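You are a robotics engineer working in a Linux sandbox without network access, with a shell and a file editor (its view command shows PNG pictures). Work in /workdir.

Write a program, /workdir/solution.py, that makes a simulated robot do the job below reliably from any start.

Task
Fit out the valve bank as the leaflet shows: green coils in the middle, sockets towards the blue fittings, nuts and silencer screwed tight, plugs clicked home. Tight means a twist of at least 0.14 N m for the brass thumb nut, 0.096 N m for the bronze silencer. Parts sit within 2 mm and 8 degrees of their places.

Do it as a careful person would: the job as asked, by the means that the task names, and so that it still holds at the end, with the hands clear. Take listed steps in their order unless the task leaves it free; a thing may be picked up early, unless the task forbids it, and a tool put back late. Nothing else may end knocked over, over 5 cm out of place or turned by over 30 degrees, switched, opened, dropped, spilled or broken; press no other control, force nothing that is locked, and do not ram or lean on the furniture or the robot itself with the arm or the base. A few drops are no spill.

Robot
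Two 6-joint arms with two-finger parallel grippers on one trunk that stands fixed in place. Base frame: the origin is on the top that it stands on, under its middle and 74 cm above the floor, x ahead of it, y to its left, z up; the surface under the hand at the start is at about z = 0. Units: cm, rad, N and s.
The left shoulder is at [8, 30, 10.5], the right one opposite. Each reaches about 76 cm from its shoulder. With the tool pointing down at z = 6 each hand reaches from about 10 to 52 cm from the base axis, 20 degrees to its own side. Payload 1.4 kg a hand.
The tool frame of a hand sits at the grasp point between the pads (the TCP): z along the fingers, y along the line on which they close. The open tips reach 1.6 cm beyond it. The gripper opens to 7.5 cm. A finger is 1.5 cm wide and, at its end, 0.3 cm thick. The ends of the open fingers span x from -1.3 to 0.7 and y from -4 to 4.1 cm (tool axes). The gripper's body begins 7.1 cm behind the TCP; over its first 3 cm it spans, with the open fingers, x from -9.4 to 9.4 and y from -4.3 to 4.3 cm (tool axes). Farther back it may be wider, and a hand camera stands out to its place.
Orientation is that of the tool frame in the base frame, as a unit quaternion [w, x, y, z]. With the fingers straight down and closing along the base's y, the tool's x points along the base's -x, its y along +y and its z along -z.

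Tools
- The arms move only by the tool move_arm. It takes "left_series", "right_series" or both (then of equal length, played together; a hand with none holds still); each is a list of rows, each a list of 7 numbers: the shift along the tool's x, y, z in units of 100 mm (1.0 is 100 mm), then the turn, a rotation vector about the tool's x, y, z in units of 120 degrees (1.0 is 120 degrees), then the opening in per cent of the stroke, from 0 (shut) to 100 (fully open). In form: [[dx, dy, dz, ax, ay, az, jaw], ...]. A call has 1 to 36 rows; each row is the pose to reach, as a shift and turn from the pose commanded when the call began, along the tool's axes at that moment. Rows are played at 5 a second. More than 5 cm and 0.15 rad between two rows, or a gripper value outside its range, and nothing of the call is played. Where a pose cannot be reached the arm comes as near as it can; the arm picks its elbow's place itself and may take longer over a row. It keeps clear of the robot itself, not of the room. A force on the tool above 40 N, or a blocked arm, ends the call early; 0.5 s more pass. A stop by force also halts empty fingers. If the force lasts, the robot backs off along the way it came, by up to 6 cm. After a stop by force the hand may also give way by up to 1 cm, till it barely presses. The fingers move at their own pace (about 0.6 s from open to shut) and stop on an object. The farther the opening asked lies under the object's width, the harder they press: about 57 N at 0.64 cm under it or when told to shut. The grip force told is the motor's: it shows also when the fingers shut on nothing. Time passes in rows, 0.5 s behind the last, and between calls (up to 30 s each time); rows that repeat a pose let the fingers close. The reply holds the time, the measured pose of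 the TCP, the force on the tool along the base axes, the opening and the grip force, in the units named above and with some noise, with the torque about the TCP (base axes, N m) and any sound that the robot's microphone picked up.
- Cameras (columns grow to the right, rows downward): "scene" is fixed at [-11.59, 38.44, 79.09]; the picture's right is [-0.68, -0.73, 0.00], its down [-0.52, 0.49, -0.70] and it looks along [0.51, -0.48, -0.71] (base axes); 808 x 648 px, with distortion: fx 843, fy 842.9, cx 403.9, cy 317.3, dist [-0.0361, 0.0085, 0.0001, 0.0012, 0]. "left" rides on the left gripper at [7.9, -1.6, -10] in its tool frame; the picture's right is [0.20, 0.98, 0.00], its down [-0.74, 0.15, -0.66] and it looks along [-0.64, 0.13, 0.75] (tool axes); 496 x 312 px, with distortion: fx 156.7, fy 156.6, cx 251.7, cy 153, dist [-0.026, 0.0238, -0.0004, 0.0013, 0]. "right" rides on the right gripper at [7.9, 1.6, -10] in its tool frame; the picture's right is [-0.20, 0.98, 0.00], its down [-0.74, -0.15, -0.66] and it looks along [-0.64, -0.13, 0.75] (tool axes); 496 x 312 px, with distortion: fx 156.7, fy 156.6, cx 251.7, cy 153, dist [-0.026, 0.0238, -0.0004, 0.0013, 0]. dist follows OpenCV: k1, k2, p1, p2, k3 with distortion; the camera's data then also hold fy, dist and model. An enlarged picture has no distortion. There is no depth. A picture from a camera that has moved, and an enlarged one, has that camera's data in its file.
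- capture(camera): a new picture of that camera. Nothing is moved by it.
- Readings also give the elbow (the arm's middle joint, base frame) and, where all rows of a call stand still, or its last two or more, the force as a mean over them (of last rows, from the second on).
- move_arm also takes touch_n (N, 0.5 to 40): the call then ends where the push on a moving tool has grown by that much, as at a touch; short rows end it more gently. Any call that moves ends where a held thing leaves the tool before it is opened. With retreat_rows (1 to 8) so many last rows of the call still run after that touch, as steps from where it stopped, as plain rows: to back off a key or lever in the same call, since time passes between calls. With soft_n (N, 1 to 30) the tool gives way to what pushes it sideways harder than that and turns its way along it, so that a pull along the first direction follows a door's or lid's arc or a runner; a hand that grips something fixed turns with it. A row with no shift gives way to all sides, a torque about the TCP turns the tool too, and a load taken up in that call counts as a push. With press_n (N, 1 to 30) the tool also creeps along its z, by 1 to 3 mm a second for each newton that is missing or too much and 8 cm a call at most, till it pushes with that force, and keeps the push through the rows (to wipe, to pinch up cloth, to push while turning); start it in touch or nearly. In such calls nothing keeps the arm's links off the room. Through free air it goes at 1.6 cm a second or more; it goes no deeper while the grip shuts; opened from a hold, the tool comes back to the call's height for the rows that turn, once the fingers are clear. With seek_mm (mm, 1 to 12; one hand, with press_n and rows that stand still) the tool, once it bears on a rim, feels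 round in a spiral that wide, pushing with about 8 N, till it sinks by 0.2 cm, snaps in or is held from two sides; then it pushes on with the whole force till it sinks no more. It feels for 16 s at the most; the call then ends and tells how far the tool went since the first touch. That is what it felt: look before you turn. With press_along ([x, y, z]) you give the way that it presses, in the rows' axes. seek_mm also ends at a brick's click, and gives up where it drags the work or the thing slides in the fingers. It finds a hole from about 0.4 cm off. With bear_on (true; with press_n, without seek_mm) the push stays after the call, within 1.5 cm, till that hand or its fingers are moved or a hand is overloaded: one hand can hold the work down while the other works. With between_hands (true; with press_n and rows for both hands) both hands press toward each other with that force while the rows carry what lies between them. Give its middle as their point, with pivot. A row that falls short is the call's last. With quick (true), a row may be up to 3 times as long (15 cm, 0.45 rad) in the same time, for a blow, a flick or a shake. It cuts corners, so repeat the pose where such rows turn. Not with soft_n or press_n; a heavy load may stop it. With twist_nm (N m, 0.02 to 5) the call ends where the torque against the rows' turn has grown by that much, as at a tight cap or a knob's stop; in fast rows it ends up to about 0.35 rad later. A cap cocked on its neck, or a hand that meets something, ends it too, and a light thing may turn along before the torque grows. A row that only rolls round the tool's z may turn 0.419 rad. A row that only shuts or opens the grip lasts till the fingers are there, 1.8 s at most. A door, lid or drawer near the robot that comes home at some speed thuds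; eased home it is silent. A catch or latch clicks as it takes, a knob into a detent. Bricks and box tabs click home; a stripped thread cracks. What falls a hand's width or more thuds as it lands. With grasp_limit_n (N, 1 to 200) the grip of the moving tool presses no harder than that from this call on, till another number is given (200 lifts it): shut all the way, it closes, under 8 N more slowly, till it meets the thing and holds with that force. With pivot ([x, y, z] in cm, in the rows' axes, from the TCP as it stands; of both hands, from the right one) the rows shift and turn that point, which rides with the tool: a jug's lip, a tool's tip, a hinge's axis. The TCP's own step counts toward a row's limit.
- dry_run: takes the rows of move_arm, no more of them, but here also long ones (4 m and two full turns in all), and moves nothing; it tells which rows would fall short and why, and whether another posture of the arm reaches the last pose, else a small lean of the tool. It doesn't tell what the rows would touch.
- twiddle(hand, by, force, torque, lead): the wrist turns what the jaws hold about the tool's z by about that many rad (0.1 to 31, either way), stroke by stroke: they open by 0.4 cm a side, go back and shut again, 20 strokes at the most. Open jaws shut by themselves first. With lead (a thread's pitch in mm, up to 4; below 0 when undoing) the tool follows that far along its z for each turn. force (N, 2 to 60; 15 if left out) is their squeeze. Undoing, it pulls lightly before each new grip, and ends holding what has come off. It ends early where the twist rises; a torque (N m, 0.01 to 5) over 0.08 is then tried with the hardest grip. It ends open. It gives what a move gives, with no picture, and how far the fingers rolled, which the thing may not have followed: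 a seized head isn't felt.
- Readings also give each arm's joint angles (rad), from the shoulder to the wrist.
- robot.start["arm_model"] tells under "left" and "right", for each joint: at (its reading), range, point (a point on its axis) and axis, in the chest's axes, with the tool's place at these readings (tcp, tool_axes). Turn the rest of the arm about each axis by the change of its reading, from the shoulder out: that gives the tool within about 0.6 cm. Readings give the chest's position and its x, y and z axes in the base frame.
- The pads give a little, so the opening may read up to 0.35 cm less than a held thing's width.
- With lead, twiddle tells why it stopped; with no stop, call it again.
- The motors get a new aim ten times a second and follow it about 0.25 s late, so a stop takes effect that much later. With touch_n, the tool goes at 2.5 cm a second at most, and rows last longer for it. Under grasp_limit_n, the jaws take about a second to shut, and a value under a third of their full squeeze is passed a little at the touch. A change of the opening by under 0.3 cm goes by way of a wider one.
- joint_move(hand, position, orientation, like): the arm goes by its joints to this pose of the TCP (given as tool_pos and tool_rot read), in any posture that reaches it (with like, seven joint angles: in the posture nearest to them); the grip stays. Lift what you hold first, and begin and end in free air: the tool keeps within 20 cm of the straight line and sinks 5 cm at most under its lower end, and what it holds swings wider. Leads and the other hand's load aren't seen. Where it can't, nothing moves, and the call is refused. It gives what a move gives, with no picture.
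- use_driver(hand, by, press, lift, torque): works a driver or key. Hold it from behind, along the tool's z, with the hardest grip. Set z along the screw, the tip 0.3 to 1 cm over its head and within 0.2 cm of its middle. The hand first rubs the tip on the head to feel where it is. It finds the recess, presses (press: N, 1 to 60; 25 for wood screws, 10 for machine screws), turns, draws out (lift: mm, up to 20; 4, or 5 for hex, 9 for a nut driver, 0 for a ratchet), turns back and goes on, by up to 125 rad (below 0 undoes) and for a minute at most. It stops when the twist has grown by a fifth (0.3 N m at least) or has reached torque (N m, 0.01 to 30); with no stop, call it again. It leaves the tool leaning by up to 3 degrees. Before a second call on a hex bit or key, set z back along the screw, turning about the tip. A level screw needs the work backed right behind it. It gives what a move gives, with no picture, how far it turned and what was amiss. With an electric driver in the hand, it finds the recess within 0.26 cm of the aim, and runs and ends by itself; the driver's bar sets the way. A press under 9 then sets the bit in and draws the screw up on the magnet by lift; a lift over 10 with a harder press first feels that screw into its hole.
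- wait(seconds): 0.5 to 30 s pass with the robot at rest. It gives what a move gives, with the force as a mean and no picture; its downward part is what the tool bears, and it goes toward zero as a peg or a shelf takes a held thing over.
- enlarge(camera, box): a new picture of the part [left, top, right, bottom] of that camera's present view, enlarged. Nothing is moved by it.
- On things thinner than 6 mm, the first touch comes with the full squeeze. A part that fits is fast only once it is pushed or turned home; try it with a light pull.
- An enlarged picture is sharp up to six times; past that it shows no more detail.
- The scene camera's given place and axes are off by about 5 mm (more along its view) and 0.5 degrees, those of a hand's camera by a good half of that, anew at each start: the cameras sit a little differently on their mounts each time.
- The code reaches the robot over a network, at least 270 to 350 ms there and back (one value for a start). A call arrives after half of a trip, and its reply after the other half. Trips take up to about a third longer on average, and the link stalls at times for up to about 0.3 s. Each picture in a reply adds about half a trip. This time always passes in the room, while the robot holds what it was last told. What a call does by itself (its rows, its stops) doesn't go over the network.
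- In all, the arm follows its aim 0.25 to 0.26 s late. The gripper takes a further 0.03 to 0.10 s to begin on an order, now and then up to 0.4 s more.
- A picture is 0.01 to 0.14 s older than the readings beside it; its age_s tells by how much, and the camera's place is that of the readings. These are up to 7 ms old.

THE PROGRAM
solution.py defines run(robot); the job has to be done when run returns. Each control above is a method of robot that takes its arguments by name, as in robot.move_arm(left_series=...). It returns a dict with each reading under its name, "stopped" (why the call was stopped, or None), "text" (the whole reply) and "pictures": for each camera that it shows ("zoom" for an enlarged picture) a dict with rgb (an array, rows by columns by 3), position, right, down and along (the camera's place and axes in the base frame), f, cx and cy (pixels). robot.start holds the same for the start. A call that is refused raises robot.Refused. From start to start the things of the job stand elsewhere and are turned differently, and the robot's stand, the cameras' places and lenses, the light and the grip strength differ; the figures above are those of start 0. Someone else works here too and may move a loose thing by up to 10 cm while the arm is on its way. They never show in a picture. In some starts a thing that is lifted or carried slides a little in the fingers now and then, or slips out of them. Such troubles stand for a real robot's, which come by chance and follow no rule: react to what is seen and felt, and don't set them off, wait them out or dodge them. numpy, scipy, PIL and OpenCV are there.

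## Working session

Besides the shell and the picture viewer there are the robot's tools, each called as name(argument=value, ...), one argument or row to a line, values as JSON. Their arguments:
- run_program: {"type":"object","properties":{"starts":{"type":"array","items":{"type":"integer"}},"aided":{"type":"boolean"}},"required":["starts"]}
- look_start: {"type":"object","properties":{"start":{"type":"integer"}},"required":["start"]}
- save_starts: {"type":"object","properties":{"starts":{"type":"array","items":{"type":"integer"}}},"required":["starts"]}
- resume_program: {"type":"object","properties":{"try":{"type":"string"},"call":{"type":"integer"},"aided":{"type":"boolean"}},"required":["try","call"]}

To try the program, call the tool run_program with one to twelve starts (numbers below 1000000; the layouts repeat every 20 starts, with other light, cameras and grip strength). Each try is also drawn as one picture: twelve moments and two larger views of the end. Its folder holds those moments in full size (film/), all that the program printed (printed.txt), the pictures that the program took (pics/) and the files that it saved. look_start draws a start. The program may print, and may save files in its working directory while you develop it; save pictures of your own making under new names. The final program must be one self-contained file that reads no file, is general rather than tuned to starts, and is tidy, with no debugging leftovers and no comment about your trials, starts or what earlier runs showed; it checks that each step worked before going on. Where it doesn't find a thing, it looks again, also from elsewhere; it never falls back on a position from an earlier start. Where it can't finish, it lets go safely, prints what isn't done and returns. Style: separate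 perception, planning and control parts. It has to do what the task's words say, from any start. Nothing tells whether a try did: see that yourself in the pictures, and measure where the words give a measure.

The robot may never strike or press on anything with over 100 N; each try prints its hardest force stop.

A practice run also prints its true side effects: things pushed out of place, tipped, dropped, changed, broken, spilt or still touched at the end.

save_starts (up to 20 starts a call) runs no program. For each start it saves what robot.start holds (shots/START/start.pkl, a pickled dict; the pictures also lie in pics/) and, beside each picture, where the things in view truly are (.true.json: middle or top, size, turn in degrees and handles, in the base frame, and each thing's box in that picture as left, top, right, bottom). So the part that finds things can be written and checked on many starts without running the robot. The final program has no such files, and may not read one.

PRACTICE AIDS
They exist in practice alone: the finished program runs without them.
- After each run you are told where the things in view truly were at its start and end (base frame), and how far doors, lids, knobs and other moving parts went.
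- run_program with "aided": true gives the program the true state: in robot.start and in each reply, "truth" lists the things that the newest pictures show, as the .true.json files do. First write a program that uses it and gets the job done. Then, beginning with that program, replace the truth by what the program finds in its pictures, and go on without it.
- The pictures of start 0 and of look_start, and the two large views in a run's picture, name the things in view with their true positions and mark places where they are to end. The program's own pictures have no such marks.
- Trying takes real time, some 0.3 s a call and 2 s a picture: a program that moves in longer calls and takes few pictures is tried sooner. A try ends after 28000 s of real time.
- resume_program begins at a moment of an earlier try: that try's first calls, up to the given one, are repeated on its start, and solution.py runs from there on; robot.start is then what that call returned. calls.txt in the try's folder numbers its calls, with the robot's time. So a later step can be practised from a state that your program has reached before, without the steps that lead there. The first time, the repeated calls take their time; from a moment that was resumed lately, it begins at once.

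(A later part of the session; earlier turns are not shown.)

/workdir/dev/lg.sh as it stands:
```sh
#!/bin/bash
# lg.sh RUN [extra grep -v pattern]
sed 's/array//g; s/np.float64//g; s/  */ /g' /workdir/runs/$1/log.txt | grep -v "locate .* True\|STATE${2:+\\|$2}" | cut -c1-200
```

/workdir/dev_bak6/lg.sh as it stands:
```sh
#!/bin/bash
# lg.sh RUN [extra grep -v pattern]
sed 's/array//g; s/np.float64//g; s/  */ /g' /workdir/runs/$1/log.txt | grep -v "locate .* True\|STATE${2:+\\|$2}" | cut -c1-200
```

run_program(
  starts=[41,42,44,46,47,51,54,55,58],
  aided=true,
)

```text
start 41: the program ran to its end; ended at 1740 s after 869 calls; force stops 0; side effects: none; picture: runs/029_start41/film.png
truly, at the start (base frame, cm): black valve coil middle [29.9, 21.0, 3.0], turned -90.0 degrees; green valve coil middle [29.9, 27.5, 3.0], turned -90.0 degrees; green valve coil middle [41.4, 21.0, 3.0], turned -90.0 degrees; black valve coil middle [44.7, 28.8, 3.0], turned 39.0 degrees; brass thumb nut middle [47.3, -2.3, 2.2], turned -57.0 degrees; brass thumb nut middle [39.2, -8.8, 2.2], turned 37.0 degrees; brass thumb nut middle [37.2, 1.6, 2.2], turned 10.0 degrees; brass thumb nut middle [43.2, -23.6, 2.2], turned 149.0 degrees; orange indicator plug middle [36.2, -27.5, 1.1], turned -88.0 degrees; orange indicator plug middle [23.6, -27.3, 1.7], turned 85.0 degrees; orange indicator plug middle [37.6, 7.0, 3.2], turned 171.0 degrees; orange indicator plug middle [31.1, -20.6, 3.2], turned -109.0 degrees; bronze silencer middle [40.5, 12.4, 3.3], turned -162.0 degrees; grey work shirt middle [33.8, -42.1, 4.6], its own corners (two of the hem, then the upper outer ends) [[43.3, -46.3, 0.2], [40.4, -44.5, 0.2], [43.5, -38.2, 3.1], [43.3, -39.4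, 0.4]], the middle of its top edge [28.0, -39.9, 8.0], 12% lying open; blue work shirt middle [32.6, 48.8, 4.4], its own corners (two of the hem, then the upper outer ends) [[23.3, 48.0, 0.3], [33.6, 50.5, 0.2], [24.5, 36.4, 1.2], [25.8, 54.7, 0.1]], the middle of its top edge [43.4, 45.6, 0.5], 12% lying open; valve board middle [35.9, 2.5, 1.4], turned -90.0 degrees
truly, at the end (base frame, cm): black valve coil middle [30.6, 12.9, 5.5], turned -91.0 degrees; green valve coil middle [30.6, 7.7, 5.5], turned -91.0 degrees; green valve coil middle [30.6, 2.5, 5.5], turned -91.0 degrees; black valve coil middle [30.6, -2.7, 5.5], turned -89.0 degrees; brass thumb nut middle [32.1, -2.7, 7.7], turned 112.0 degrees; brass thumb nut middle [32.1, 7.7, 7.7], turned 125.0 degrees; brass thumb nut middle [32.1, 12.9, 7.7], turned -22.0 degrees; brass thumb nut middle [32.1, 2.5, 7.7], turned -4.0 degrees; orange indicator plug middle [28.8, -2.7, 6.4], turned 0.0 degrees; orange indicator plug middle [28.8, 7.7, 6.3], turned 2.0 degrees; orange indicator plug middle [28.8, 12.9, 6.4], turned 179.0 degrees; orange indicator plug middle [28.8, 2.5, 6.4], turned -180.0 degrees; bronze silencer middle [32.0, -8.1, 5.0], turned -147.0 degrees; grey work shirt middle [33.8, -42.1, 4.6], its own corners (two of the hem, then the upper outer ends) [[43.3, -46.3, 0.2], [40.4, -44.5, 0.2], [43.4, -38.0, 3.2], [43.3, -39.5, 0.4]], the middle of its top edge [27.9, -39.9, 7.9], 12% lying open; blue work shirt middle [32.6, 48.8, 4.4], its own corners (two of the hem, then the upper outer ends) [[23.3, 48.0, 0.3], [33.6, 50.5, 0.2], [24.5, 36.4, 1.2], [25.8, 54.7, 0.1]], the middle of its top edge [43.4, 45.6, 0.5], 12% lying open; valve manifold middle [29.7, 2.5, 4.8], turned -90.0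 degrees
The valve bank is fitted out.

start 42: the program ran to its end; ended at 1486 s after 763 calls; force stops 0; side effects: none; picture: runs/029_start42/film.png
truly, at the start (base frame, cm): black valve coil middle [24.9, 16.0, 3.0], turned -90.0 degrees; green valve coil middle [16.0, 24.2, 1.5], turned -2.0 degrees; green valve coil middle [40.6, 15.9, 3.0], turned 149.0 degrees; black valve coil middle [43.4, 28.6, 1.5], turned 71.0 degrees; brass thumb nut middle [39.6, -16.6, 2.2], turned -141.0 degrees; brass thumb nut middle [32.6, 22.2, 2.2], turned 140.0 degrees; brass thumb nut middle [41.3, -9.6, 2.2], turned 148.0 degrees; brass thumb nut middle [35.4, 4.5, 2.2], turned 117.0 degrees; orange indicator plug middle [36.1, -27.2, 3.2], turned 121.0 degrees; orange indicator plug middle [18.3, -22.0, 3.2], turned -48.0 degrees; orange indicator plug middle [19.6, -33.8, 1.1], turned -175.0 degrees; orange indicator plug middle [42.8, -28.0, 3.2], turned 170.0 degrees; bronze silencer middle [26.2, -21.0, 3.3], turned -83.0 degrees; blue work shirt middle [27.6, 43.8, 4.4], its own corners (two of the hem, then the upper outer ends) [[18.3, 43.0, 0.3], [28.6, 45.5, 0.2], [19.5, 31.4, 1.2], [20.8, 49.7, 0.1]], the middle of its top edge [38.4, 40.6, 0.5], 12% lying open; grey work shirt middle [28.8, -47.1, 4.6], its own corners (two of the hem, then the upper outer ends) [[38.3, -51.3, 0.2], [35.4, -49.5, 0.2], [38.5, -43.2, 3.1], [38.3, -44.4, 0.4]], the middle of its top edge [23.0, -44.9, 8.0], 12% lying open; valve leaflet middle [56.8, -6.9, 13.3], turned -89.0 degrees
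truly, at the end (base frame, cm): black valve coil middle [25.7, 7.9, 5.5], turned -90.0 degrees; green valve coil middle [25.6, -2.5, 5.5], turned -90.0 degrees; green valve coil middle [25.6, 2.7, 5.5], turned -90.0 degrees; black valve coil middle [25.6, -7.7, 5.5], turned -90.0 degrees; brass thumb nut middle [27.1, -7.7, 7.7], turned 127.0 degrees; brass thumb nut middle [27.1, 7.9, 7.7], turned -128.0 degrees; brass thumb nut middle [27.1, -2.5, 7.7], turned 26.0 degrees; brass thumb nut middle [27.1, 2.7, 7.7], turned 64.0 degrees; orange indicator plug middle [24.0, -2.5, 6.4], turned 89.0 degrees; orange indicator plug middle [23.9, 2.7, 6.3], turned 179.0 degrees; orange indicator plug middle [23.9, -7.7, 6.4], turned 90.0 degrees; orange indicator plug middle [23.9, 7.9, 6.4], turned -90.0 degrees; bronze silencer middle [27.1, -13.1, 5.0], turned -119.0 degrees; blue work shirt middle [27.6, 43.8, 4.4], its own corners (two of the hem, then the upper outer ends) [[18.3, 43.0, 0.3], [28.6, 45.5, 0.2], [19.5, 31.4, 1.2], [20.8, 49.7, 0.1]], the middle of its top edge [38.4, 40.6, 0.5], 12% lying open; grey work shirt middle [28.6, -47.0, 4.5], its own corners (two of the hem, then the upper outer ends) [[38.3, -51.3, 0.2], [35.4, -49.5, 0.2], [38.5, -43.1, 3.1], [38.3, -44.4, 0.4]], the middle of its top edge [22.3, -44.7, 7.0], 13% lying open; valve manifold middle [24.8, -2.5, 4.8], turned -90.0 degrees
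The valve bank is fitted out.

start 44: the program ran to its end; ended at 1543 s after 785 calls; force stops 0; side effects: none; picture: runs/029_start44/film.png
truly, at the start (base frame, cm): black valve coil middle [29.9, 31.0, 3.0], turned -90.0 degrees; green valve coil middle [27.6, 37.2, 3.0], turned 150.0 degrees; green valve coil middle [41.4, 31.0, 3.0], turned -90.0 degrees; black valve coil middle [41.0, 39.0, 3.0], turned -15.0 degrees; brass thumb nut middle [49.7, 17.6, 1.1], turned -90.0 degrees; brass thumb nut middle [39.1, 7.6, 2.2], turned -133.0 degrees; brass thumb nut middle [38.4, 18.7, 2.2], turned -60.0 degrees; brass thumb nut middle [20.5, -17.7, 0.7], turned 159.0 degrees; orange indicator plug middle [34.2, -9.8, 3.2], turned 72.0 degrees; orange indicator plug middle [48.3, -5.2, 3.2], turned 36.0 degrees; orange indicator plug middle [46.5, 4.9, 3.2], turned -128.0 degrees; orange indicator plug middle [43.4, -17.6, 1.1], turned -7.0 degrees; bronze silencer middle [37.3, -1.0, 3.3], turned 64.0 degrees; grey work shirt middle [33.8, -32.1, 4.6], its own corners (two of the hem, then the upper outer ends) [[43.3, -36.3, 0.2], [40.4, -34.5, 0.2], [43.5, -28.2, 3.0], [43.3, -29.4, 0.4]], the middle of its top edge [27.9, -29.9, 7.9], 12% lying open; valve board middle [35.9, 12.5, 1.4], turned -90.0 degrees; valve manifold middle [29.7, 12.5, 4.8], turned -90.0 degrees
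truly, at the end (base frame, cm): black valve coil middle [30.6, 7.3, 5.5], turned -90.0 degrees; green valve coil middle [30.6, 12.5, 5.5], turned -91.0 degrees; green valve coil middle [30.7, 17.7, 5.5], turned -90.0 degrees; black valve coil middle [30.7, 22.9, 5.5], turned -90.0 degrees; brass thumb nut middle [32.1, 7.3, 7.7], turned -157.0 degrees; brass thumb nut middle [32.2, 22.9, 7.7], turned -162.0 degrees; brass thumb nut middle [32.1, 17.7, 7.7], turned -109.0 degrees; brass thumb nut middle [32.1, 12.5, 7.7], turned -2.0 degrees; orange indicator plug middle [28.9, 17.7, 6.3], turned 90.0 degrees; orange indicator plug middle [28.9, 12.5, 6.3], turned 1.0 degrees; orange indicator plug middle [29.0, 22.9, 6.3], turned -90.0 degrees; orange indicator plug middle [28.9, 7.3, 6.4], turned 179.0 degrees; bronze silencer middle [32.1, 1.9, 5.0], turned 180.0 degrees; grey work shirt middle [33.8, -32.1, 4.6], its own corners (two of the hem, then the upper outer ends) [[43.3, -36.3, 0.2], [40.4, -34.5, 0.2], [43.5, -28.2, 3.1], [43.3, -29.4, 0.4]], the middle of its top edge [27.9, -29.9, 7.9], 12% lying open; blue work shirt middle [32.6, 58.8, 4.4], its own corners (two of the hem, then the upper outer ends) [[23.3, 58.0, 0.3], [33.6, 60.5, 0.2], [24.5, 46.4, 1.2], [25.8, 64.7, 0.1]], the middle of its top edge [43.4, 55.6, 0.5], 12% lying open; valve manifold middle [29.8, 12.5, 4.8], turned -90.0 degrees
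The valve bank is fitted out.

start 46: the program ran to its end; ended at 1545 s after 774 calls; force stops 0; side effects: none; picture: runs/029_start46/film.png
truly, at the start (base frame, cm): black valve coil middle [29.9, 26.0, 3.0], turned -90.0 degrees; green valve coil middle [29.9, 32.5, 3.0], turned -90.0 degrees; green valve coil middle [41.4, 26.0, 3.0], turned -90.0 degrees; black valve coil middle [41.4, 32.5, 3.0], turned -90.0 degrees; brass thumb nut middle [48.6, 32.3, 2.2], turned 91.0 degrees; brass thumb nut middle [37.1, 18.0, 2.2], turned 87.0 degrees; brass thumb nut middle [27.1, -8.4, 2.2], turned 96.0 degrees; brass thumb nut middle [38.6, -17.9, 2.2], turned -79.0 degrees; orange indicator plug middle [48.1, -15.1, 3.2], turned -166.0 degrees; orange indicator plug middle [41.6, -22.2, 1.7], turned -13.0 degrees; orange indicator plug middle [28.1, -23.9, 1.1], turned -8.0 degrees; orange indicator plug middle [38.3, 8.6, 3.2], turned 32.0 degrees; bronze silencer middle [43.3, -15.8, 3.3], turned 8.0 degrees; grey work shirt middle [33.8, -37.1, 4.6], its own corners (two of the hem, then the upper outer ends) [[43.3, -41.3, 0.2], [40.4, -39.5, 0.2], [43.5, -33.2, 3.0], [43.3, -34.4, 0.4]], the middle of its top edge [28.0, -34.9, 8.0], 12% lying open; valve board middle [35.9, 7.5, 1.4], turned -90.0 degrees; valve manifold middle [29.7, 7.5, 4.8], turned -90.0 degrees
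truly, at the end (base frame, cm): black valve coil middle [30.6, 2.3, 5.5], turned -91.0 degrees; green valve coil middle [30.7, 12.7, 5.5], turned -91.0 degrees; green valve coil middle [30.6, 7.5, 5.5], turned -91.0 degrees; black valve coil middle [30.6, 17.9, 5.5], turned -91.0 degrees; brass thumb nut middle [32.1, 17.9, 7.7], turned -179.0 degrees; brass thumb nut middle [32.1, 12.7, 7.7], turned 62.0 degrees; brass thumb nut middle [32.1, 7.5, 7.7], turned -165.0 degrees; brass thumb nut middle [32.1, 2.3, 7.7], turned -135.0 degrees; orange indicator plug middle [29.0, 12.7, 6.3], turned 91.0 degrees; orange indicator plug middle [28.8, 7.5, 6.3], turned 0.0 degrees; orange indicator plug middle [28.8, 2.3, 6.4], turned 90.0 degrees; orange indicator plug middle [28.9, 17.9, 6.3], turned 0.0 degrees; bronze silencer middle [32.1, -3.1, 5.0], turned -59.0 degrees; grey work shirt middle [33.8, -37.1, 4.6], its own corners (two of the hem, then the upper outer ends) [[43.3, -41.3, 0.2], [40.4, -39.5, 0.2], [43.5, -33.2, 3.0], [43.3, -34.4, 0.4]], the middle of its top edge [27.9, -34.9, 7.9], 12% lying open; blue work shirt middle [32.6, 53.8, 4.4], its own corners (two of the hem, then the upper outer ends) [[23.3, 53.0, 0.3], [33.6, 55.5, 0.2], [24.5, 41.4, 1.2], [25.8, 59.7, 0.1]], the middle of its top edge [43.4, 50.6, 0.5], 12% lying open; valve manifold middle [29.7, 7.5, 4.8], turned -90.0 degrees
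The valve bank is fitted out.

start 47: the program ran to its end; ended at 1507 s after 757 calls; force stops 0; side effects: none; picture: runs/029_start47/film.png
truly, at the start (base frame, cm): black valve coil middle [29.9, 21.0, 3.0], turned -90.0 degrees; green valve coil middle [28.0, 28.3, 3.0], turned -70.0 degrees; green valve coil middle [41.4, 21.0, 3.0], turned -90.0 degrees; black valve coil middle [41.4, 27.5, 3.0], turned -90.0 degrees; brass thumb nut middle [47.5, 25.7, 2.2], turned -43.0 degrees; brass thumb nut middle [43.3, -21.1, 2.2], turned 165.0 degrees; brass thumb nut middle [21.4, -14.0, 0.7], turned 147.0 degrees; brass thumb nut middle [38.1, -11.3, 2.2], turned 162.0 degrees; orange indicator plug middle [36.0, -26.4, 1.7], turned 162.0 degrees; orange indicator plug middle [20.5, -18.4, 1.7], turned 64.0 degrees; orange indicator plug middle [28.6, -28.2, 1.1], turned 70.0 degrees; orange indicator plug middle [24.1, -27.3, 1.7], turned 36.0 degrees; bronze silencer middle [27.6, -16.2, 3.4], turned 175.0 degrees; grey work shirt middle [33.8, -42.1, 4.6], its own corners (two of the hem, then the upper outer ends) [[43.3, -46.3, 0.2], [40.4, -44.5, 0.2], [43.5, -38.2, 3.1], [43.3, -39.4, 0.4]], the middle of its top edge [28.0, -39.9, 8.0], 12% lying open; blue work shirt middle [32.6, 48.8, 4.4], its own corners (two of the hem, then the upper outer ends) [[23.3, 48.0, 0.3], [33.6, 50.5, 0.2], [24.5, 36.4, 1.2], [25.8, 54.7, 0.1]], the middle of its top edge [43.4, 45.6, 0.5], 12% lying open; valve board middle [35.9, 2.5, 1.4], turned -90.0 degrees
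truly, at the end (base frame, cm): black valve coil middle [30.6, 12.9, 5.5], turned -90.0 degrees; green valve coil middle [30.6, 7.7, 5.5], turned -90.0 degrees; green valve coil middle [30.6, 2.5, 5.5], turned -90.0 degrees; black valve coil middle [30.6, -2.7, 5.5], turned -90.0 degrees; brass thumb nut middle [32.1, 12.9, 7.7], turned -26.0 degrees; brass thumb nut middle [32.1, 2.5, 7.7], turned -98.0 degrees; brass thumb nut middle [32.1, 7.7, 7.7], turned -91.0 degrees; brass thumb nut middle [32.1, -2.7, 7.7], turned 163.0 degrees; orange indicator plug middle [28.8, 2.4, 6.4], turned 91.0 degrees; orange indicator plug middle [28.9, 12.9, 6.4], turned 93.0 degrees; orange indicator plug middle [28.8, -2.7, 6.4], turned 90.0 degrees; orange indicator plug middle [28.9, 7.7, 6.3], turned 92.0 degrees; bronze silencer middle [32.1, -8.1, 5.0], turned 150.0 degrees; grey work shirt middle [33.8, -42.1, 4.6], its own corners (two of the hem, then the upper outer ends) [[43.3, -46.3, 0.2], [40.4, -44.5, 0.2], [43.5, -38.2, 3.0], [43.3, -39.5, 0.4]], the middle of its top edge [27.9, -39.8, 7.9], 12% lying open; blue work shirt middle [32.6, 48.8, 4.4], its own corners (two of the hem, then the upper outer ends) [[23.3, 48.0, 0.3], [33.6, 50.5, 0.2], [24.5, 36.4, 1.2], [25.8, 54.7, 0.1]], the middle of its top edge [43.4, 45.6, 0.5], 12% lying open; valve manifold middle [29.7, 2.5, 4.8], turned -90.0 degrees
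plug 4: the plug is not where it was
The valve bank is fitted out.

start 51: the program ran to its end; ended at 1415 s after 743 calls; force stops 0; side effects: none; picture: runs/029_start51/film.png
truly, at the start (base frame, cm): black valve coil middle [29.9, 21.0, 3.0], turned -90.0 degrees; green valve coil middle [29.9, 27.5, 3.0], turned -90.0 degrees; green valve coil middle [47.3, 10.8, 3.0], turned -22.0 degrees; black valve coil middle [48.1, 28.0, 3.0], turned -110.0 degrees; brass thumb nut middle [19.7, -7.8, 0.7], turned -95.0 degrees; brass thumb nut middle [40.1, 15.7, 2.2], turned -22.0 degrees; brass thumb nut middle [34.0, -27.1, 0.7], turned 104.0 degrees; brass thumb nut middle [19.7, -17.8, 0.7], turned 88.0 degrees; orange indicator plug middle [23.6, -17.0, 3.2], turned 57.0 degrees; orange indicator plug middle [45.1, -12.9, 3.2], turned 129.0 degrees; orange indicator plug middle [40.2, 4.2, 3.2], turned 124.0 degrees; orange indicator plug middle [47.7, -27.4, 1.1], turned 7.0 degrees; bronze silencer middle [44.7, -3.0, 3.3], turned 3.0 degrees; grey work shirt middle [33.8, -42.1, 4.6], its own corners (two of the hem, then the upper outer ends) [[43.3, -46.3, 0.2], [40.4, -44.5, 0.2], [43.5, -38.2, 3.1], [43.3, -39.4, 0.4]], the middle of its top edge [28.0, -39.9, 8.0], 12% lying open; blue work shirt middle [32.6, 48.8, 4.4], its own corners (two of the hem, then the upper outer ends) [[23.3, 48.0, 0.3], [33.6, 50.5, 0.2], [24.5, 36.4, 1.2], [25.8, 54.7, 0.1]], the middle of its top edge [43.4, 45.6, 0.5], 12% lying open; valve board middle [35.9, 2.5, 1.4], turned -90.0 degrees
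truly, at the end (base frame, cm): black valve coil middle [30.6, 12.9, 5.5], turned -90.0 degrees; green valve coil middle [30.6, 7.7, 5.5], turned -90.0 degrees; green valve coil middle [30.6, 2.5, 5.5], turned -90.0 degrees; black valve coil middle [30.6, -2.7, 5.5], turned -90.0 degrees; brass thumb nut middle [32.1, 7.7, 7.7], turned 61.0 degrees; brass thumb nut middle [32.1, 12.9, 7.7], turned -54.0 degrees; brass thumb nut middle [32.1, -2.7, 7.7], turned 28.0 degrees; brass thumb nut middle [32.1, 2.5, 7.7], turned -76.0 degrees; orange indicator plug middle [28.9, 2.5, 6.4], turned 1.0 degrees; orange indicator plug middle [28.9, 7.7, 6.3], turned 91.0 degrees; orange indicator plug middle [28.9, 12.9, 6.4], turned 89.0 degrees; orange indicator plug middle [28.8, -2.8, 6.4], turned -90.0 degrees; bronze silencer middle [32.1, -8.1, 5.0], turned -150.0 degrees; grey work shirt middle [33.8, -42.1, 4.6], its own corners (two of the hem, then the upper outer ends) [[43.3, -46.3, 0.2], [40.4, -44.5, 0.2], [43.5, -38.2, 3.1], [43.3, -39.4, 0.4]], the middle of its top edge [28.0, -39.9, 8.0], 12% lying open; blue work shirt middle [32.6, 48.8, 4.4], its own corners (two of the hem, then the upper outer ends) [[23.3, 48.0, 0.3], [33.6, 50.5, 0.2], [24.5, 36.4, 1.2], [25.8, 54.7, 0.1]], the middle of its top edge [43.4, 45.6, 0.5], 12% lying open; valve manifold middle [29.7, 2.5, 4.8], turned -90.0 degrees
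The valve bank is fitted out.

start 54: the program ran to its end; ended at 1658 s after 844 calls; force stops 0; side effects: none; picture: runs/029_start54/film.png
truly, at the start (base frame, cm): black valve coil middle [29.9, 21.0, 3.0], turned -90.0 degrees; green valve coil middle [29.9, 27.5, 3.0], turned -90.0 degrees; green valve coil middle [41.4, 21.0, 3.0], turned -90.0 degrees; black valve coil middle [40.1, 27.0, 3.0], turned -125.0 degrees; brass thumb nut middle [48.6, 1.9, 2.2], turned -28.0 degrees; brass thumb nut middle [40.8, -14.3, 2.2], turned 105.0 degrees; brass thumb nut middle [42.5, -23.5, 2.2], turned -7.0 degrees; brass thumb nut middle [46.3, -16.9, 2.2], turned -154.0 degrees; orange indicator plug middle [44.3, -3.9, 3.2], turned 36.0 degrees; orange indicator plug middle [48.3, -8.9, 3.2], turned 92.0 degrees; orange indicator plug middle [36.0, -18.7, 3.2], turned 77.0 degrees; orange indicator plug middle [36.7, -14.4, 3.2], turned 18.0 degrees; bronze silencer middle [38.1, 8.1, 3.3], turned -123.0 degrees; grey work shirt middle [33.8, -42.1, 4.6], its own corners (two of the hem, then the upper outer ends) [[43.3, -46.3, 0.2], [40.4, -44.5, 0.2], [43.5, -38.2, 3.1], [43.3, -39.4, 0.4]], the middle of its top edge [28.0, -39.9, 8.0], 12% lying open; blue work shirt middle [32.6, 48.8, 4.4], its own corners (two of the hem, then the upper outer ends) [[23.3, 48.0, 0.3], [33.6, 50.5, 0.2], [24.5, 36.4, 1.2], [25.8, 54.7, 0.1]], the middle of its top edge [43.4, 45.6, 0.5], 12% lying open; valve board middle [35.9, 2.5, 1.4], turned -90.0 degrees
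truly, at the end (base frame, cm): black valve coil middle [30.6, 12.9, 5.5], turned -90.0 degrees; green valve coil middle [30.5, 2.5, 5.5], turned -89.0 degrees; green valve coil middle [30.6, 7.7, 5.5], turned -90.0 degrees; black valve coil middle [30.6, -2.7, 5.5], turned -90.0 degrees; brass thumb nut middle [32.1, -2.7, 7.7], turned -87.0 degrees; brass thumb nut middle [32.1, 2.5, 7.7], turned 106.0 degrees; brass thumb nut middle [32.1, 12.9, 7.7], turned 54.0 degrees; brass thumb nut middle [32.1, 7.7, 7.7], turned 178.0 degrees; orange indicator plug middle [28.9, 12.8, 6.4], turned 92.0 degrees; orange indicator plug middle [28.8, 7.7, 6.3], turned 2.0 degrees; orange indicator plug middle [28.8, 2.4, 6.4], turned 1.0 degrees; orange indicator plug middle [28.8, -2.7, 6.4], turned -90.0 degrees; bronze silencer middle [32.0, -8.1, 5.0], turned 92.0 degrees; grey work shirt middle [33.8, -42.1, 4.6], its own corners (two of the hem, then the upper outer ends) [[43.3, -46.3, 0.2], [40.4, -44.5, 0.2], [43.5, -38.2, 3.1], [43.3, -39.4, 0.4]], the middle of its top edge [28.0, -39.9, 8.0], 12% lying open; blue work shirt middle [32.6, 48.8, 4.4], its own corners (two of the hem, then the upper outer ends) [[23.3, 48.0, 0.3], [33.6, 50.5, 0.2], [24.5, 36.4, 1.2], [25.8, 54.7, 0.1]], the middle of its top edge [43.4, 45.6, 0.5], 12% lying open; valve manifold middle [29.7, 2.5, 4.8], turned -90.0 degrees
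coil 1: the left arm did not get there: stopped in row 7 (left hand): the held thing left the tool; the commanded pose is now the measured one
coil 2: the left arm did not get there: stopped in row 8 (left hand): the held thing left the tool; the commanded pose is now the measured one
The valve bank is fitted out.

start 55: the program ran to its end; ended at 1963 s after 960 calls; force stops 0; side effects: none; picture: runs/029_start55/film.png
truly, at the start (base frame, cm): black valve coil middle [24.9, 26.0, 3.0], turned -90.0 degrees; green valve coil middle [20.0, 34.0, 3.0], turned -48.0 degrees; green valve coil middle [36.4, 26.0, 3.0], turned -90.0 degrees; black valve coil middle [34.8, 32.3, 3.0], turned 33.0 degrees; brass thumb nut middle [33.3, 1.0, 2.2], turned -98.0 degrees; brass thumb nut middle [46.0, 1.9, 1.1], turned 92.0 degrees; brass thumb nut middle [43.6, -8.4, 2.2], turned -32.0 degrees; brass thumb nut middle [35.8, -3.7, 2.2], turned 87.0 degrees; orange indicator plug middle [26.6, -23.9, 1.5], turned -176.0 degrees; orange indicator plug middle [29.8, -8.0, 3.2], turned 176.0 degrees; orange indicator plug middle [43.7, -19.8, 3.2], turned -31.0 degrees; orange indicator plug middle [14.1, -12.5, 1.1], turned 174.0 degrees; bronze silencer middle [40.8, -13.3, 3.3], turned 37.0 degrees; grey work shirt middle [28.7, -37.1, 4.6], its own corners (two of the hem, then the upper outer ends) [[38.3, -41.3, 0.2], [35.4, -39.5, 0.2], [38.5, -33.2, 3.1], [38.3, -34.4, 0.4]], the middle of its top edge [22.8, -34.8, 7.8], 12% lying open; valve board middle [30.9, 7.5, 1.4], turned -90.0 degrees; valve leaflet middle [58.1, 8.4, 13.3], turned -89.0 degrees
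truly, at the end (base frame, cm): black valve coil middle [25.7, 2.3, 5.5], turned -90.0 degrees; green valve coil middle [25.6, 7.5, 5.5], turned -90.0 degrees; green valve coil middle [25.6, 12.6, 5.5], turned -90.0 degrees; black valve coil middle [25.6, 17.8, 5.5], turned -90.0 degrees; brass thumb nut middle [27.1, 17.9, 7.7], turned 172.0 degrees; brass thumb nut middle [27.1, 2.3, 7.7], turned -147.0 degrees; brass thumb nut middle [27.1, 7.5, 7.7], turned 108.0 degrees; brass thumb nut middle [27.1, 12.7, 7.7], turned -153.0 degrees; orange indicator plug middle [23.9, 2.3, 6.3], turned 90.0 degrees; orange indicator plug middle [23.9, 17.8, 6.3], turned -91.0 degrees; orange indicator plug middle [23.9, 12.6, 6.4], turned 2.0 degrees; orange indicator plug middle [23.9, 7.5, 6.3], turned 0.0 degrees; bronze silencer middle [27.1, -3.1, 5.0], turned -15.0 degrees; grey work shirt middle [28.7, -37.1, 4.6], its own corners (two of the hem, then the upper outer ends) [[38.3, -41.3, 0.2], [35.4, -39.5, 0.2], [38.5, -32.9, 3.2], [38.3, -34.5, 0.4]], the middle of its top edge [22.8, -34.8, 7.8], 12% lying open; blue work shirt middle [27.6, 53.8, 4.4], its own corners (two of the hem, then the upper outer ends) [[18.3, 53.0, 0.3], [28.6, 55.5, 0.2], [19.5, 41.4, 1.2], [20.8, 59.7, 0.1]], the middle of its top edge [38.4, 50.6, 0.5], 12% lying open; valve manifold middle [24.8, 7.5, 4.8], turned -90.0 degrees
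coil 1: the left arm did not get there: stopped in row 14 (left hand): the held thing left the tool; the commanded pose is now the measured one
coil 1: the left arm did not get there: stopped in row 9 (left hand): the held thing left the tool; the commanded pose is now the measured one
plug 3: the plug is not in the hand as it should be
plug 4: the plug has moved in the fingers
The valve bank is fitted out.

start 58: the program ran to its end; ended at 1839 s after 927 calls; force stops 0; side effects: none; picture: runs/029_start58/film.png
truly, at the start (base frame, cm): black valve coil middle [26.0, 19.5, 3.0], turned -73.0 degrees; green valve coil middle [29.9, 27.5, 3.0], turned -90.0 degrees; green valve coil middle [41.4, 21.0, 3.0], turned -90.0 degrees; black valve coil middle [41.4, 27.5, 3.0], turned -90.0 degrees; brass thumb nut middle [46.6, -7.5, 2.2], turned -54.0 degrees; brass thumb nut middle [38.1, -5.4, 2.2], turned 1.0 degrees; brass thumb nut middle [40.5, -15.2, 2.2], turned -93.0 degrees; brass thumb nut middle [33.5, -14.0, 2.2], turned 177.0 degrees; orange indicator plug middle [35.1, -19.7, 3.2], turned 29.0 degrees; orange indicator plug middle [19.1, -16.4, 1.1], turned 84.0 degrees; orange indicator plug middle [19.7, -26.9, 1.1], turned -125.0 degrees; orange indicator plug middle [46.6, -22.0, 3.2], turned -166.0 degrees; bronze silencer middle [41.6, -20.9, 3.3], turned 93.0 degrees; grey work shirt middle [33.8, -42.1, 4.6], its own corners (two of the hem, then the upper outer ends) [[43.3, -46.3, 0.2], [40.4, -44.5, 0.2], [43.5, -38.2, 3.1], [43.3, -39.4, 0.4]], the middle of its top edge [28.0, -39.9, 8.0], 12% lying open; blue work shirt middle [32.6, 48.8, 4.4], its own corners (two of the hem, then the upper outer ends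) [[23.3, 48.0, 0.3], [33.6, 50.5, 0.2], [24.5, 36.4, 1.2], [25.8, 54.7, 0.1]], the middle of its top edge [43.4, 45.6, 0.5], 12% lying open; valve board middle [35.9, 2.5, 1.4], turned -90.0 degrees
truly, at the end (base frame, cm): black valve coil middle [30.6, -2.7, 5.5], turned -91.0 degrees; green valve coil middle [30.6, 7.7, 5.5], turned -90.0 degrees; green valve coil middle [30.5, 2.5, 5.5], turned -90.0 degrees; black valve coil middle [30.6, 12.9, 5.5], turned -90.0 degrees; brass thumb nut middle [32.1, 7.7, 7.7], turned -92.0 degrees; brass thumb nut middle [32.1, 12.9, 7.7], turned -73.0 degrees; brass thumb nut middle [32.1, 2.5, 7.7], turned 116.0 degrees; brass thumb nut middle [32.1, -2.7, 7.7], turned 59.0 degrees; orange indicator plug middle [28.9, 7.7, 6.3], turned -88.0 degrees; orange indicator plug middle [28.8, 2.5, 6.3], turned 0.0 degrees; orange indicator plug middle [28.8, -2.7, 6.4], turned 90.0 degrees; orange indicator plug middle [28.9, 12.9, 6.3], turned 180.0 degrees; bronze silencer middle [32.0, -8.1, 5.0], turned 91.0 degrees; grey work shirt middle [33.8, -42.1, 4.6], its own corners (two of the hem, then the upper outer ends) [[43.3, -46.3, 0.2], [40.4, -44.5, 0.2], [43.5, -38.2, 3.1], [43.3, -39.4, 0.4]], the middle of its top edge [28.0, -39.9, 8.0], 12% lying open; blue work shirt middle [32.6, 48.8, 4.4], its own corners (two of the hem, then the upper outer ends) [[23.3, 48.0, 0.3], [33.6, 50.5, 0.2], [24.5, 36.4, 1.2], [25.8, 54.7, 0.1]], the middle of its top edge [43.4, 45.6, 0.5], 12% lying open; valve manifold middle [29.7, 2.5, 4.8], turned -90.0 degrees
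The valve bank is fitted out.
```

```bash
cd /workdir/dev; ./lg.sh 029_start54 'route' | grep -B4 -A12 '!! coil' | cut -c1-200; echo ======; ./lg.sh 029_start55 'route' | grep -B4 -A11 '!! [cp]' | cut -c1-200
```

```text
46 75 Closeup 13 black coil 2 [-0.54 18.52 3.08] tilt 0 [0.52 0.84] ('moved', ([-0.07, -0.01, 0.02]), ([0.29, 0.17, 0.15]))
53 86 HeldCloseup 14 black coil 2 [1.37 0.01 1.08] tilt 180 [0.68 0.75] ('moved', ([0.02, 0.01, 0. ]), ([-0.25, 0.16, 0.23]))
53 86 # picked left black coil [-0.54 18.52 3.08] lean 0 w 2.97 est [-0.56 18.53 5.76] err [-0.06 0.03 0.16] tilt 0 yaw -90.0
54 89 > move_arm {} | stopped in row 7 (left hand): the held thing left the tool | 
55 90 !! coil 1: the left arm did not get there: stopped in row 7 (left hand): the held thing left the tool; the commanded pose is now the measured one
59 93 Closeup 15 black coil 2 [ 1.13 17.32 3.42] tilt 16 [0.59 0.82] 
59 93 # recovered; missing [0, 0, 0, 0, 0]
62 101 Closeup 16 black coil 2 [ 1.17 17.39 3.45] tilt 15 [0.78 0.8 ] ('moved', ([0.04, 0.07, 0.03]), ([-0.91, -0.04, -0.36]))
67 109 HeldCloseup 17 black coil 2 [ 0.22 -1.51 1.85] tilt 165 [0.79 0.8 ] ('moved', ([-0.02, 0. , -0.02]), ([0.55, 0.17, 0.45]))
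67 109 # picked left black coil [ 1.17 17.39 3.45] lean 0 w 3.37 est [ 1.15 17.42 6.06] err [0.05 0.12 0.16] tilt 14 yaw -85.0
71 114 HeldCloseup 18 black coil 2 [ 0.21 -1.52 1.86] tilt 165 [0.78 0.78] ('moved', ([-0., -0., 0.]), ([-0.04, -0.02, -0.1 ]))
71 114 height 4.70 est [ 0.06 10.42 10.17] err [0.06 0.02 0.07] tilt 1 yaw -90.0
74 122 # lined [ 1.73 10.4 3.99] lean 15 est [ 0.16 10.51 9.54] err [0.06 0.01 0.04] tilt 0 yaw -90.0
82 131 HeldCloseup 19 black coil 2 [ 0.21 -1.52 1.86] tilt 165 [0.78 0.74] ('moved', ([-0.01, -0. , 0.01]), ([ 0.17, 0.22, -0.09]))
82 131 height 0.09 est [ 0.17 10.43 5.57] err [-0.03 0.03 0.07] tilt 1 yaw -90.0
82 131 # inserted coil 1 est [ 0.17 10.43 5.57] err [-0.03 0.03 0.07] tilt 1 yaw -90.0
87 136 SeatCloseup 20 black coil 2 [ 0.17 10.43 5.56] tilt 1 [0.78 0.76] ('moved', ([-0.04, 0.03, 0.08]), ([0.83, 0.27, 0.07]))
--
90 144 Closeup 21 green coil 2 [-0.52 24.98 3.06] tilt 0 [0.68 0.82] ('moved', ([-0.07, -0.08, 0.03]), ([-0.05, 0.05, 0.32]))
95 152 HeldCloseup 22 green coil 2 [ 1.28 -0.01 0.96] tilt 180 [0.71 0.77] ('moved', ([-0.04, -0.01, -0.06]), ([-0.09, -0.33, 0.05]))
95 152 # picked left green coil [-0.52 24.98 3.06] lean 0 w 2.94 est [-0.67 25.06 5.68] err [-0.07 0.06 0.08] tilt 0 yaw -90.0
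96 156 > move_arm {} | stopped in row 8 (left hand): the held thing left the tool | 
97 157 !! coil 2: the left arm did not get there: stopped in row 8 (left hand): the held thing left the tool; the commanded pose is now the measured one
101 160 Closeup 23 green coil 2 [ 1.48 23.9 3.41] tilt 17 [0.53 0.73] 
101 160 # recovered; missing [0, 0, 0, 0, 0]
104 168 Closeup 24 green coil 2 [11. 18.59 3.09] tilt 0 [0.64 0.83] ('moved', ([-0. , 0.05, 0.02]), ([0.08, 0.24, 0.34]))
109 176 HeldCloseup 25 green coil 2 [-0.08 -1.51 1.92] tilt 180 [0.67 0.8 ] ('moved', ([-0.06, 0.01, 0.05]), ([ 0.24, -0.17, 0.04]))
109 176 # picked left green coil [11. 18.59 3.09] lean 0 w 3.35 est [10.98 18.61 5.52] err [-0.02 0.11 0.12] tilt 1 yaw -90.0
113 181 HeldCloseup 26 green coil 2 [-0.09 -1.51 1.92] tilt 179 [0.65 0.76] ('moved', ([-0.01, -0. , 0.01]), ([0.02, 0.79, 0.02]))
113 181 height 4.63 est [ 0.08 5.29 10.12] err [-0.02 -0.01 0.02] tilt 1 yaw -90.0
116 190 # lined [1.73 5.2 3.99] lean 1 est [0.22 5.16 9.72] err [ 0.02 -0.04 0.02] tilt 1 yaw -90.0
124 198 HeldCloseup 27 green coil 2 [-0.09 -1.51 1.93] tilt 180 [0.55 0.76] ('moved', ([ 0., -0., 0.]), ([ 0.11, -0.43, -0.06]))
124 198 height 0.08 est [0.18 5.22 5.56] err [-0.02 0.02 0.06] tilt 1 yaw -90.0
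124 198 # inserted coil 2 est [0.18 5.22 5.56] err [-0.02 0.02 0.06] tilt 1 yaw -90.0
129 203 SeatCloseup 28 green coil 2 [0.18 5.25 5.58] tilt 0 [0.59 0.82] ('moved', ([-0.03, 0.05, 0.1 ]), ([-0.36, 0.2 , 0.35]))
======
50 95 Closeup 17 black coil 2 [ 9.42 24.81 3.04] tilt 1 [0.4 0.81] ('moved', ([-0. , -0.09, -0.02]), ([-0.17, 0.71, -0.59]))
55 103 HeldCloseup 18 black coil 2 [ 1.27 -0. 0.98] tilt 180 [0.51 0.78] ('moved', ([ 0.03, -0. , -0.07]), ([ 0.11, -0.31, -0.22]))
55 103 # picked left black coil [ 9.42 24.81 3.04] lean 1 w 2.93 est [ 9.49 24.79 5.62] err [ 0.09 -0.01 0.02] tilt 1 yaw 33.0
56 108 > move_arm {} | stopped in row 14 (left hand): the held thing left the tool | 
57 110 !! coil 1: the left arm did not get there: stopped in row 14 (left hand): the held thing left the tool; the commanded pose is now the measured one
61 113 Closeup 19 black coil 2 [-0.52 18.53 3.1 ] tilt 0 [0.5 0.78] 
62 113 Closeup 20 black coil 2 [ 4.81 18.83 3.05] tilt 90 [0.71 0.7 ] 
62 113 # recovered; missing [0, 0, 0, 0, 0]
65 122 Closeup 21 black coil 2 [-0.53 18.51 3.09] tilt 0 [0.65 0.85] ('moved', ([-0.01, -0.02, -0. ]), ([ 0.21, -0.27, 0.93]))
70 130 HeldCloseup 22 black coil 2 [1.37 0.01 1.1 ] tilt 179 [0.71 0.72] ('moved', ([ 0.02, 0.01, -0.01]), ([-0.7 , -0.41, -0.1 ]))
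70 130 # picked left black coil [-0.53 18.51 3.09] lean 0 w 2.95 est [-0.56 18.53 5.65] err [-0.06 0.03 0.05] tilt 0 yaw -90.0
71 135 > move_arm {} | stopped in row 9 (left hand): the held thing left the tool | 
72 136 !! coil 1: the left arm did not get there: stopped in row 9 (left hand): the held thing left the tool; the commanded pose is now the measured one
76 139 Closeup 23 black coil 2 [ 5.29 14.17 4.65] tilt 32 [0.77 0.72] 
76 139 # recovered; missing [0, 0, 0, 0, 0]
79 153 Closeup 24 black coil 2 [ 4.83 18.9 2.96] tilt 90 [0.73 0.73] ('moved', ([ 0.02, 0.07, -0.09]), ([0.22, 0.36, 0.13]))
84 161 HeldCloseup 25 black coil 2 [1.53 0.04 0.27] tilt 91 [0.82 0.52] ('moved', ([-0.03, 0.04, -0.03]), ([-0.93, -0.74, 0.09]))
84 161 # picked left black coil [ 4.83 18.9 2.96] lean 15 w 2.96 est [ 4.69 19.03 5.62] err [-0.01 0.23 -0.08] tilt 90 yaw -8.0
89 173 HeldCloseup 26 black coil 2 [1.63 0.06 0.19] tilt 92 [0.76 0.64] ('moved', ([ 0.1 , 0.02, -0.08]), ([-0.8 , 1.31, 0.17]))
89 173 height 1.18 est [-12.22 5.44 2.71] err [-0.02 -0.06 0.11] tilt 91 yaw -116.0
90 178 # lined [-14.15 6.35 1.48] lean 16 est [-12.3 5.42 2.17] err [-0.1 0.02 0.07] tilt 92 yaw -73.0
93 182 # set down [-14.15 6.35 1.48] tilt 90
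96 192 Closeup 27 black coil 1 [ 8.27 15.6 4.53] tilt 85 [0.3 0.69] ('moved', ([ 2.98, 1.43, -0.12]), ([ 31.75, 60.55, -127.95]))
99 203 Closeup 28 black coil 2 [ 8.53 15.5 3.02] tilt 0 [0.71 0.78] ('moved', ([ 0.26, -0.1 , -1.51]), ([-69.83, 49.3 , -28.75]))
--
754 1555 SeatCloseup 106 plug 2 [-1.5 5.17 6.41] tilt 2 [0.83 0.71] ('moved', ([-0.01, -0.03, 0.04]), ([1.85, 0.53, 2.68]))
754 1555 # DONE plug 2 (([-1.5, 5.1, 6.4]), 3, 2.0)
758 1572 Closeup 107 plug 2 [-11.48 -19.94 1.03] tilt 88 [0.55 0.71] ('moved', ([-0.25, -0.03, -0.04]), ([ 0.37, -0.19, -1.03]))
763 1580 HeldCloseup 108 plug 0 [-0.41 -1.19 2.13] tilt 148 [-0.36 0.2 ] ('moved', ([ 0.17, -1.19, 0.43]), ([-0.31, 12.68, -0.17]))
763 1580 !! plug 3: the plug is not in the hand as it should be
766 1582 HeldCloseup 109 plug 1 [-0.37 -0.03 1.48] tilt 134 [0.1 0.79] ('moved', ([ 0.21, -0.03, -0.22]), ([-0.42, -1.16, 0.33]))
766 1582 # recovered; missing [0, 0, 0, 0, 0]
770 1592 HeldCloseup 110 plug 2 [-0.39 -0.02 1.51] tilt 134 [0.61 0.77] ('moved', ([-0.02, 0.01, 0.03]), ([-0.01, -0.22, -0.09]))
770 1592 height 0.99 est [14.97 23.31 4.19] err [-0.03 0.11 0.29] tilt 1 yaw -60.0
771 1596 # lined [14.9 23.3 1.5] lean 46 est [14.92 23.34 3.94] err [-0.18 0.04 0.24] tilt 0 yaw -60.0
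774 1602 # set down [14.9 23.3 1.5] tilt 0
777 1612 Closeup 111 plug 2 [15.05 23.41 3.43] tilt 0 [0.78 0.8 ] ('moved', ([ 0.05, -0.07, 0.02]), ([-0.1 , 0.38, -0.06]))
784 1623 HeldCloseup 112 plug 2 [-0.54 0. 1.64] tilt 177 [0.64 0.68] ('moved', ([-0.21, 0. , 0.44]), ([ 0.86, 2.85, -0.87]))
784 1623 # picked left plug [15.05 23.41 3.43] lean 0 w 1.99 est [15.36 23.33 5.62] err [-0.04 -0.07 -0.08] tilt 1 yaw -59.0
788 1629 HeldCloseup 113 plug 2 [-0.47 0.01 1.78] tilt 177 [0.69 0.71] ('moved', ([0.07, 0.01, 0.13]), ([-0.3, 0. , 0.7]))
788 1629 height 1.16 est [-1.31 0.11 7.53] err [-0.01 0.01 0.03] tilt 3 yaw -1.0
--
839 1724 HeldCloseup 122 plug 2 [-0.07 0.01 1.17] tilt 140 [0.76 0.54] ('moved', ([ 0.16, 0.01, -0.37]), ([-0.52, -4.2 , -0.4 ]))
839 1724 height 1.38 est [ -1. -10.73 7.07] err [ 0.1 -0.13 0.07] tilt 2 yaw 47.0
843 1728 HeldCloseup 123 plug 2 [0.05 0.04 1.01] tilt 137 [0.75 0.65] ('moved', ([ 0.12, 0.03, -0.16]), ([ 0.77, 2.23, -0. ]))
843 1728 height 0.79 est [ -1.1 -10.47 6.48] err [ 0.2 -0.27 0.18] tilt 2 yaw 46.0
843 1728 !! plug 4: the plug has moved in the fingers
846 1732 HeldCloseup 124 plug 2 [0.06 0.04 0.99] tilt 137 [0.73 0.67] ('moved', ([ 0.01, 0. , -0.02]), ([0.29, 0.05, 0.13]))
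846 1732 # recovered; missing [0, 0, 0, 0, 0]
850 1738 HeldCloseup 125 plug 2 [0.09 0.06 0.95] tilt 137 [0.77 0.69] ('moved', ([ 0.03, 0.01, -0.04]), ([-0.26, -0.17, -0. ]))
850 1738 height 1.29 est [ -1.17 -10.37 6.98] err [ 0.03 -0.37 0.18] tilt 1 yaw 17.0
851 1742 # lined [ -1.1 -10.3 3.99] lean 43 est [ -1.14 -10.35 6.37] err [ 0.06 -0.35 0.17] tilt 0 yaw 16.0
854 1747 # set down [ -1.1 -10.3 3.99] tilt 0
858 1759 Closeup 126 plug 2 [-1.13 -9.93 5.71] tilt 0 [0.83 0.7 ] ('moved', ([-0.12, 0.39, -0.15]), ([-0.41, 0.15, 91.65]))
863 1767 HeldCloseup 127 plug 2 [-0.36 0.02 1.27] tilt 179 [0.73 0.83] ('moved', ([-0.01, 0.02, 0.03]), ([ 0.08, 0.68, -0.22]))
863 1767 # picked left plug [-1.13 -9.93 5.71] lean 0 w 2.01 est [-1.08 -9.97 8.39] err [ 0.02 0.03 -0.01] tilt 0 yaw 17.0
867 1773 HeldCloseup 128 plug 2 [-0.35 0.02 1.25] tilt 177 [0.77 0.75] ('moved', ([ 0.01, -0. , -0.02]), ([0.39, 2.2 , 0.33]))
867 1773 height 1.48 est [-1.59 -5.19 7.85] err [ 0.01 0.01 -0.05] tilt 1 yaw 90.0
```

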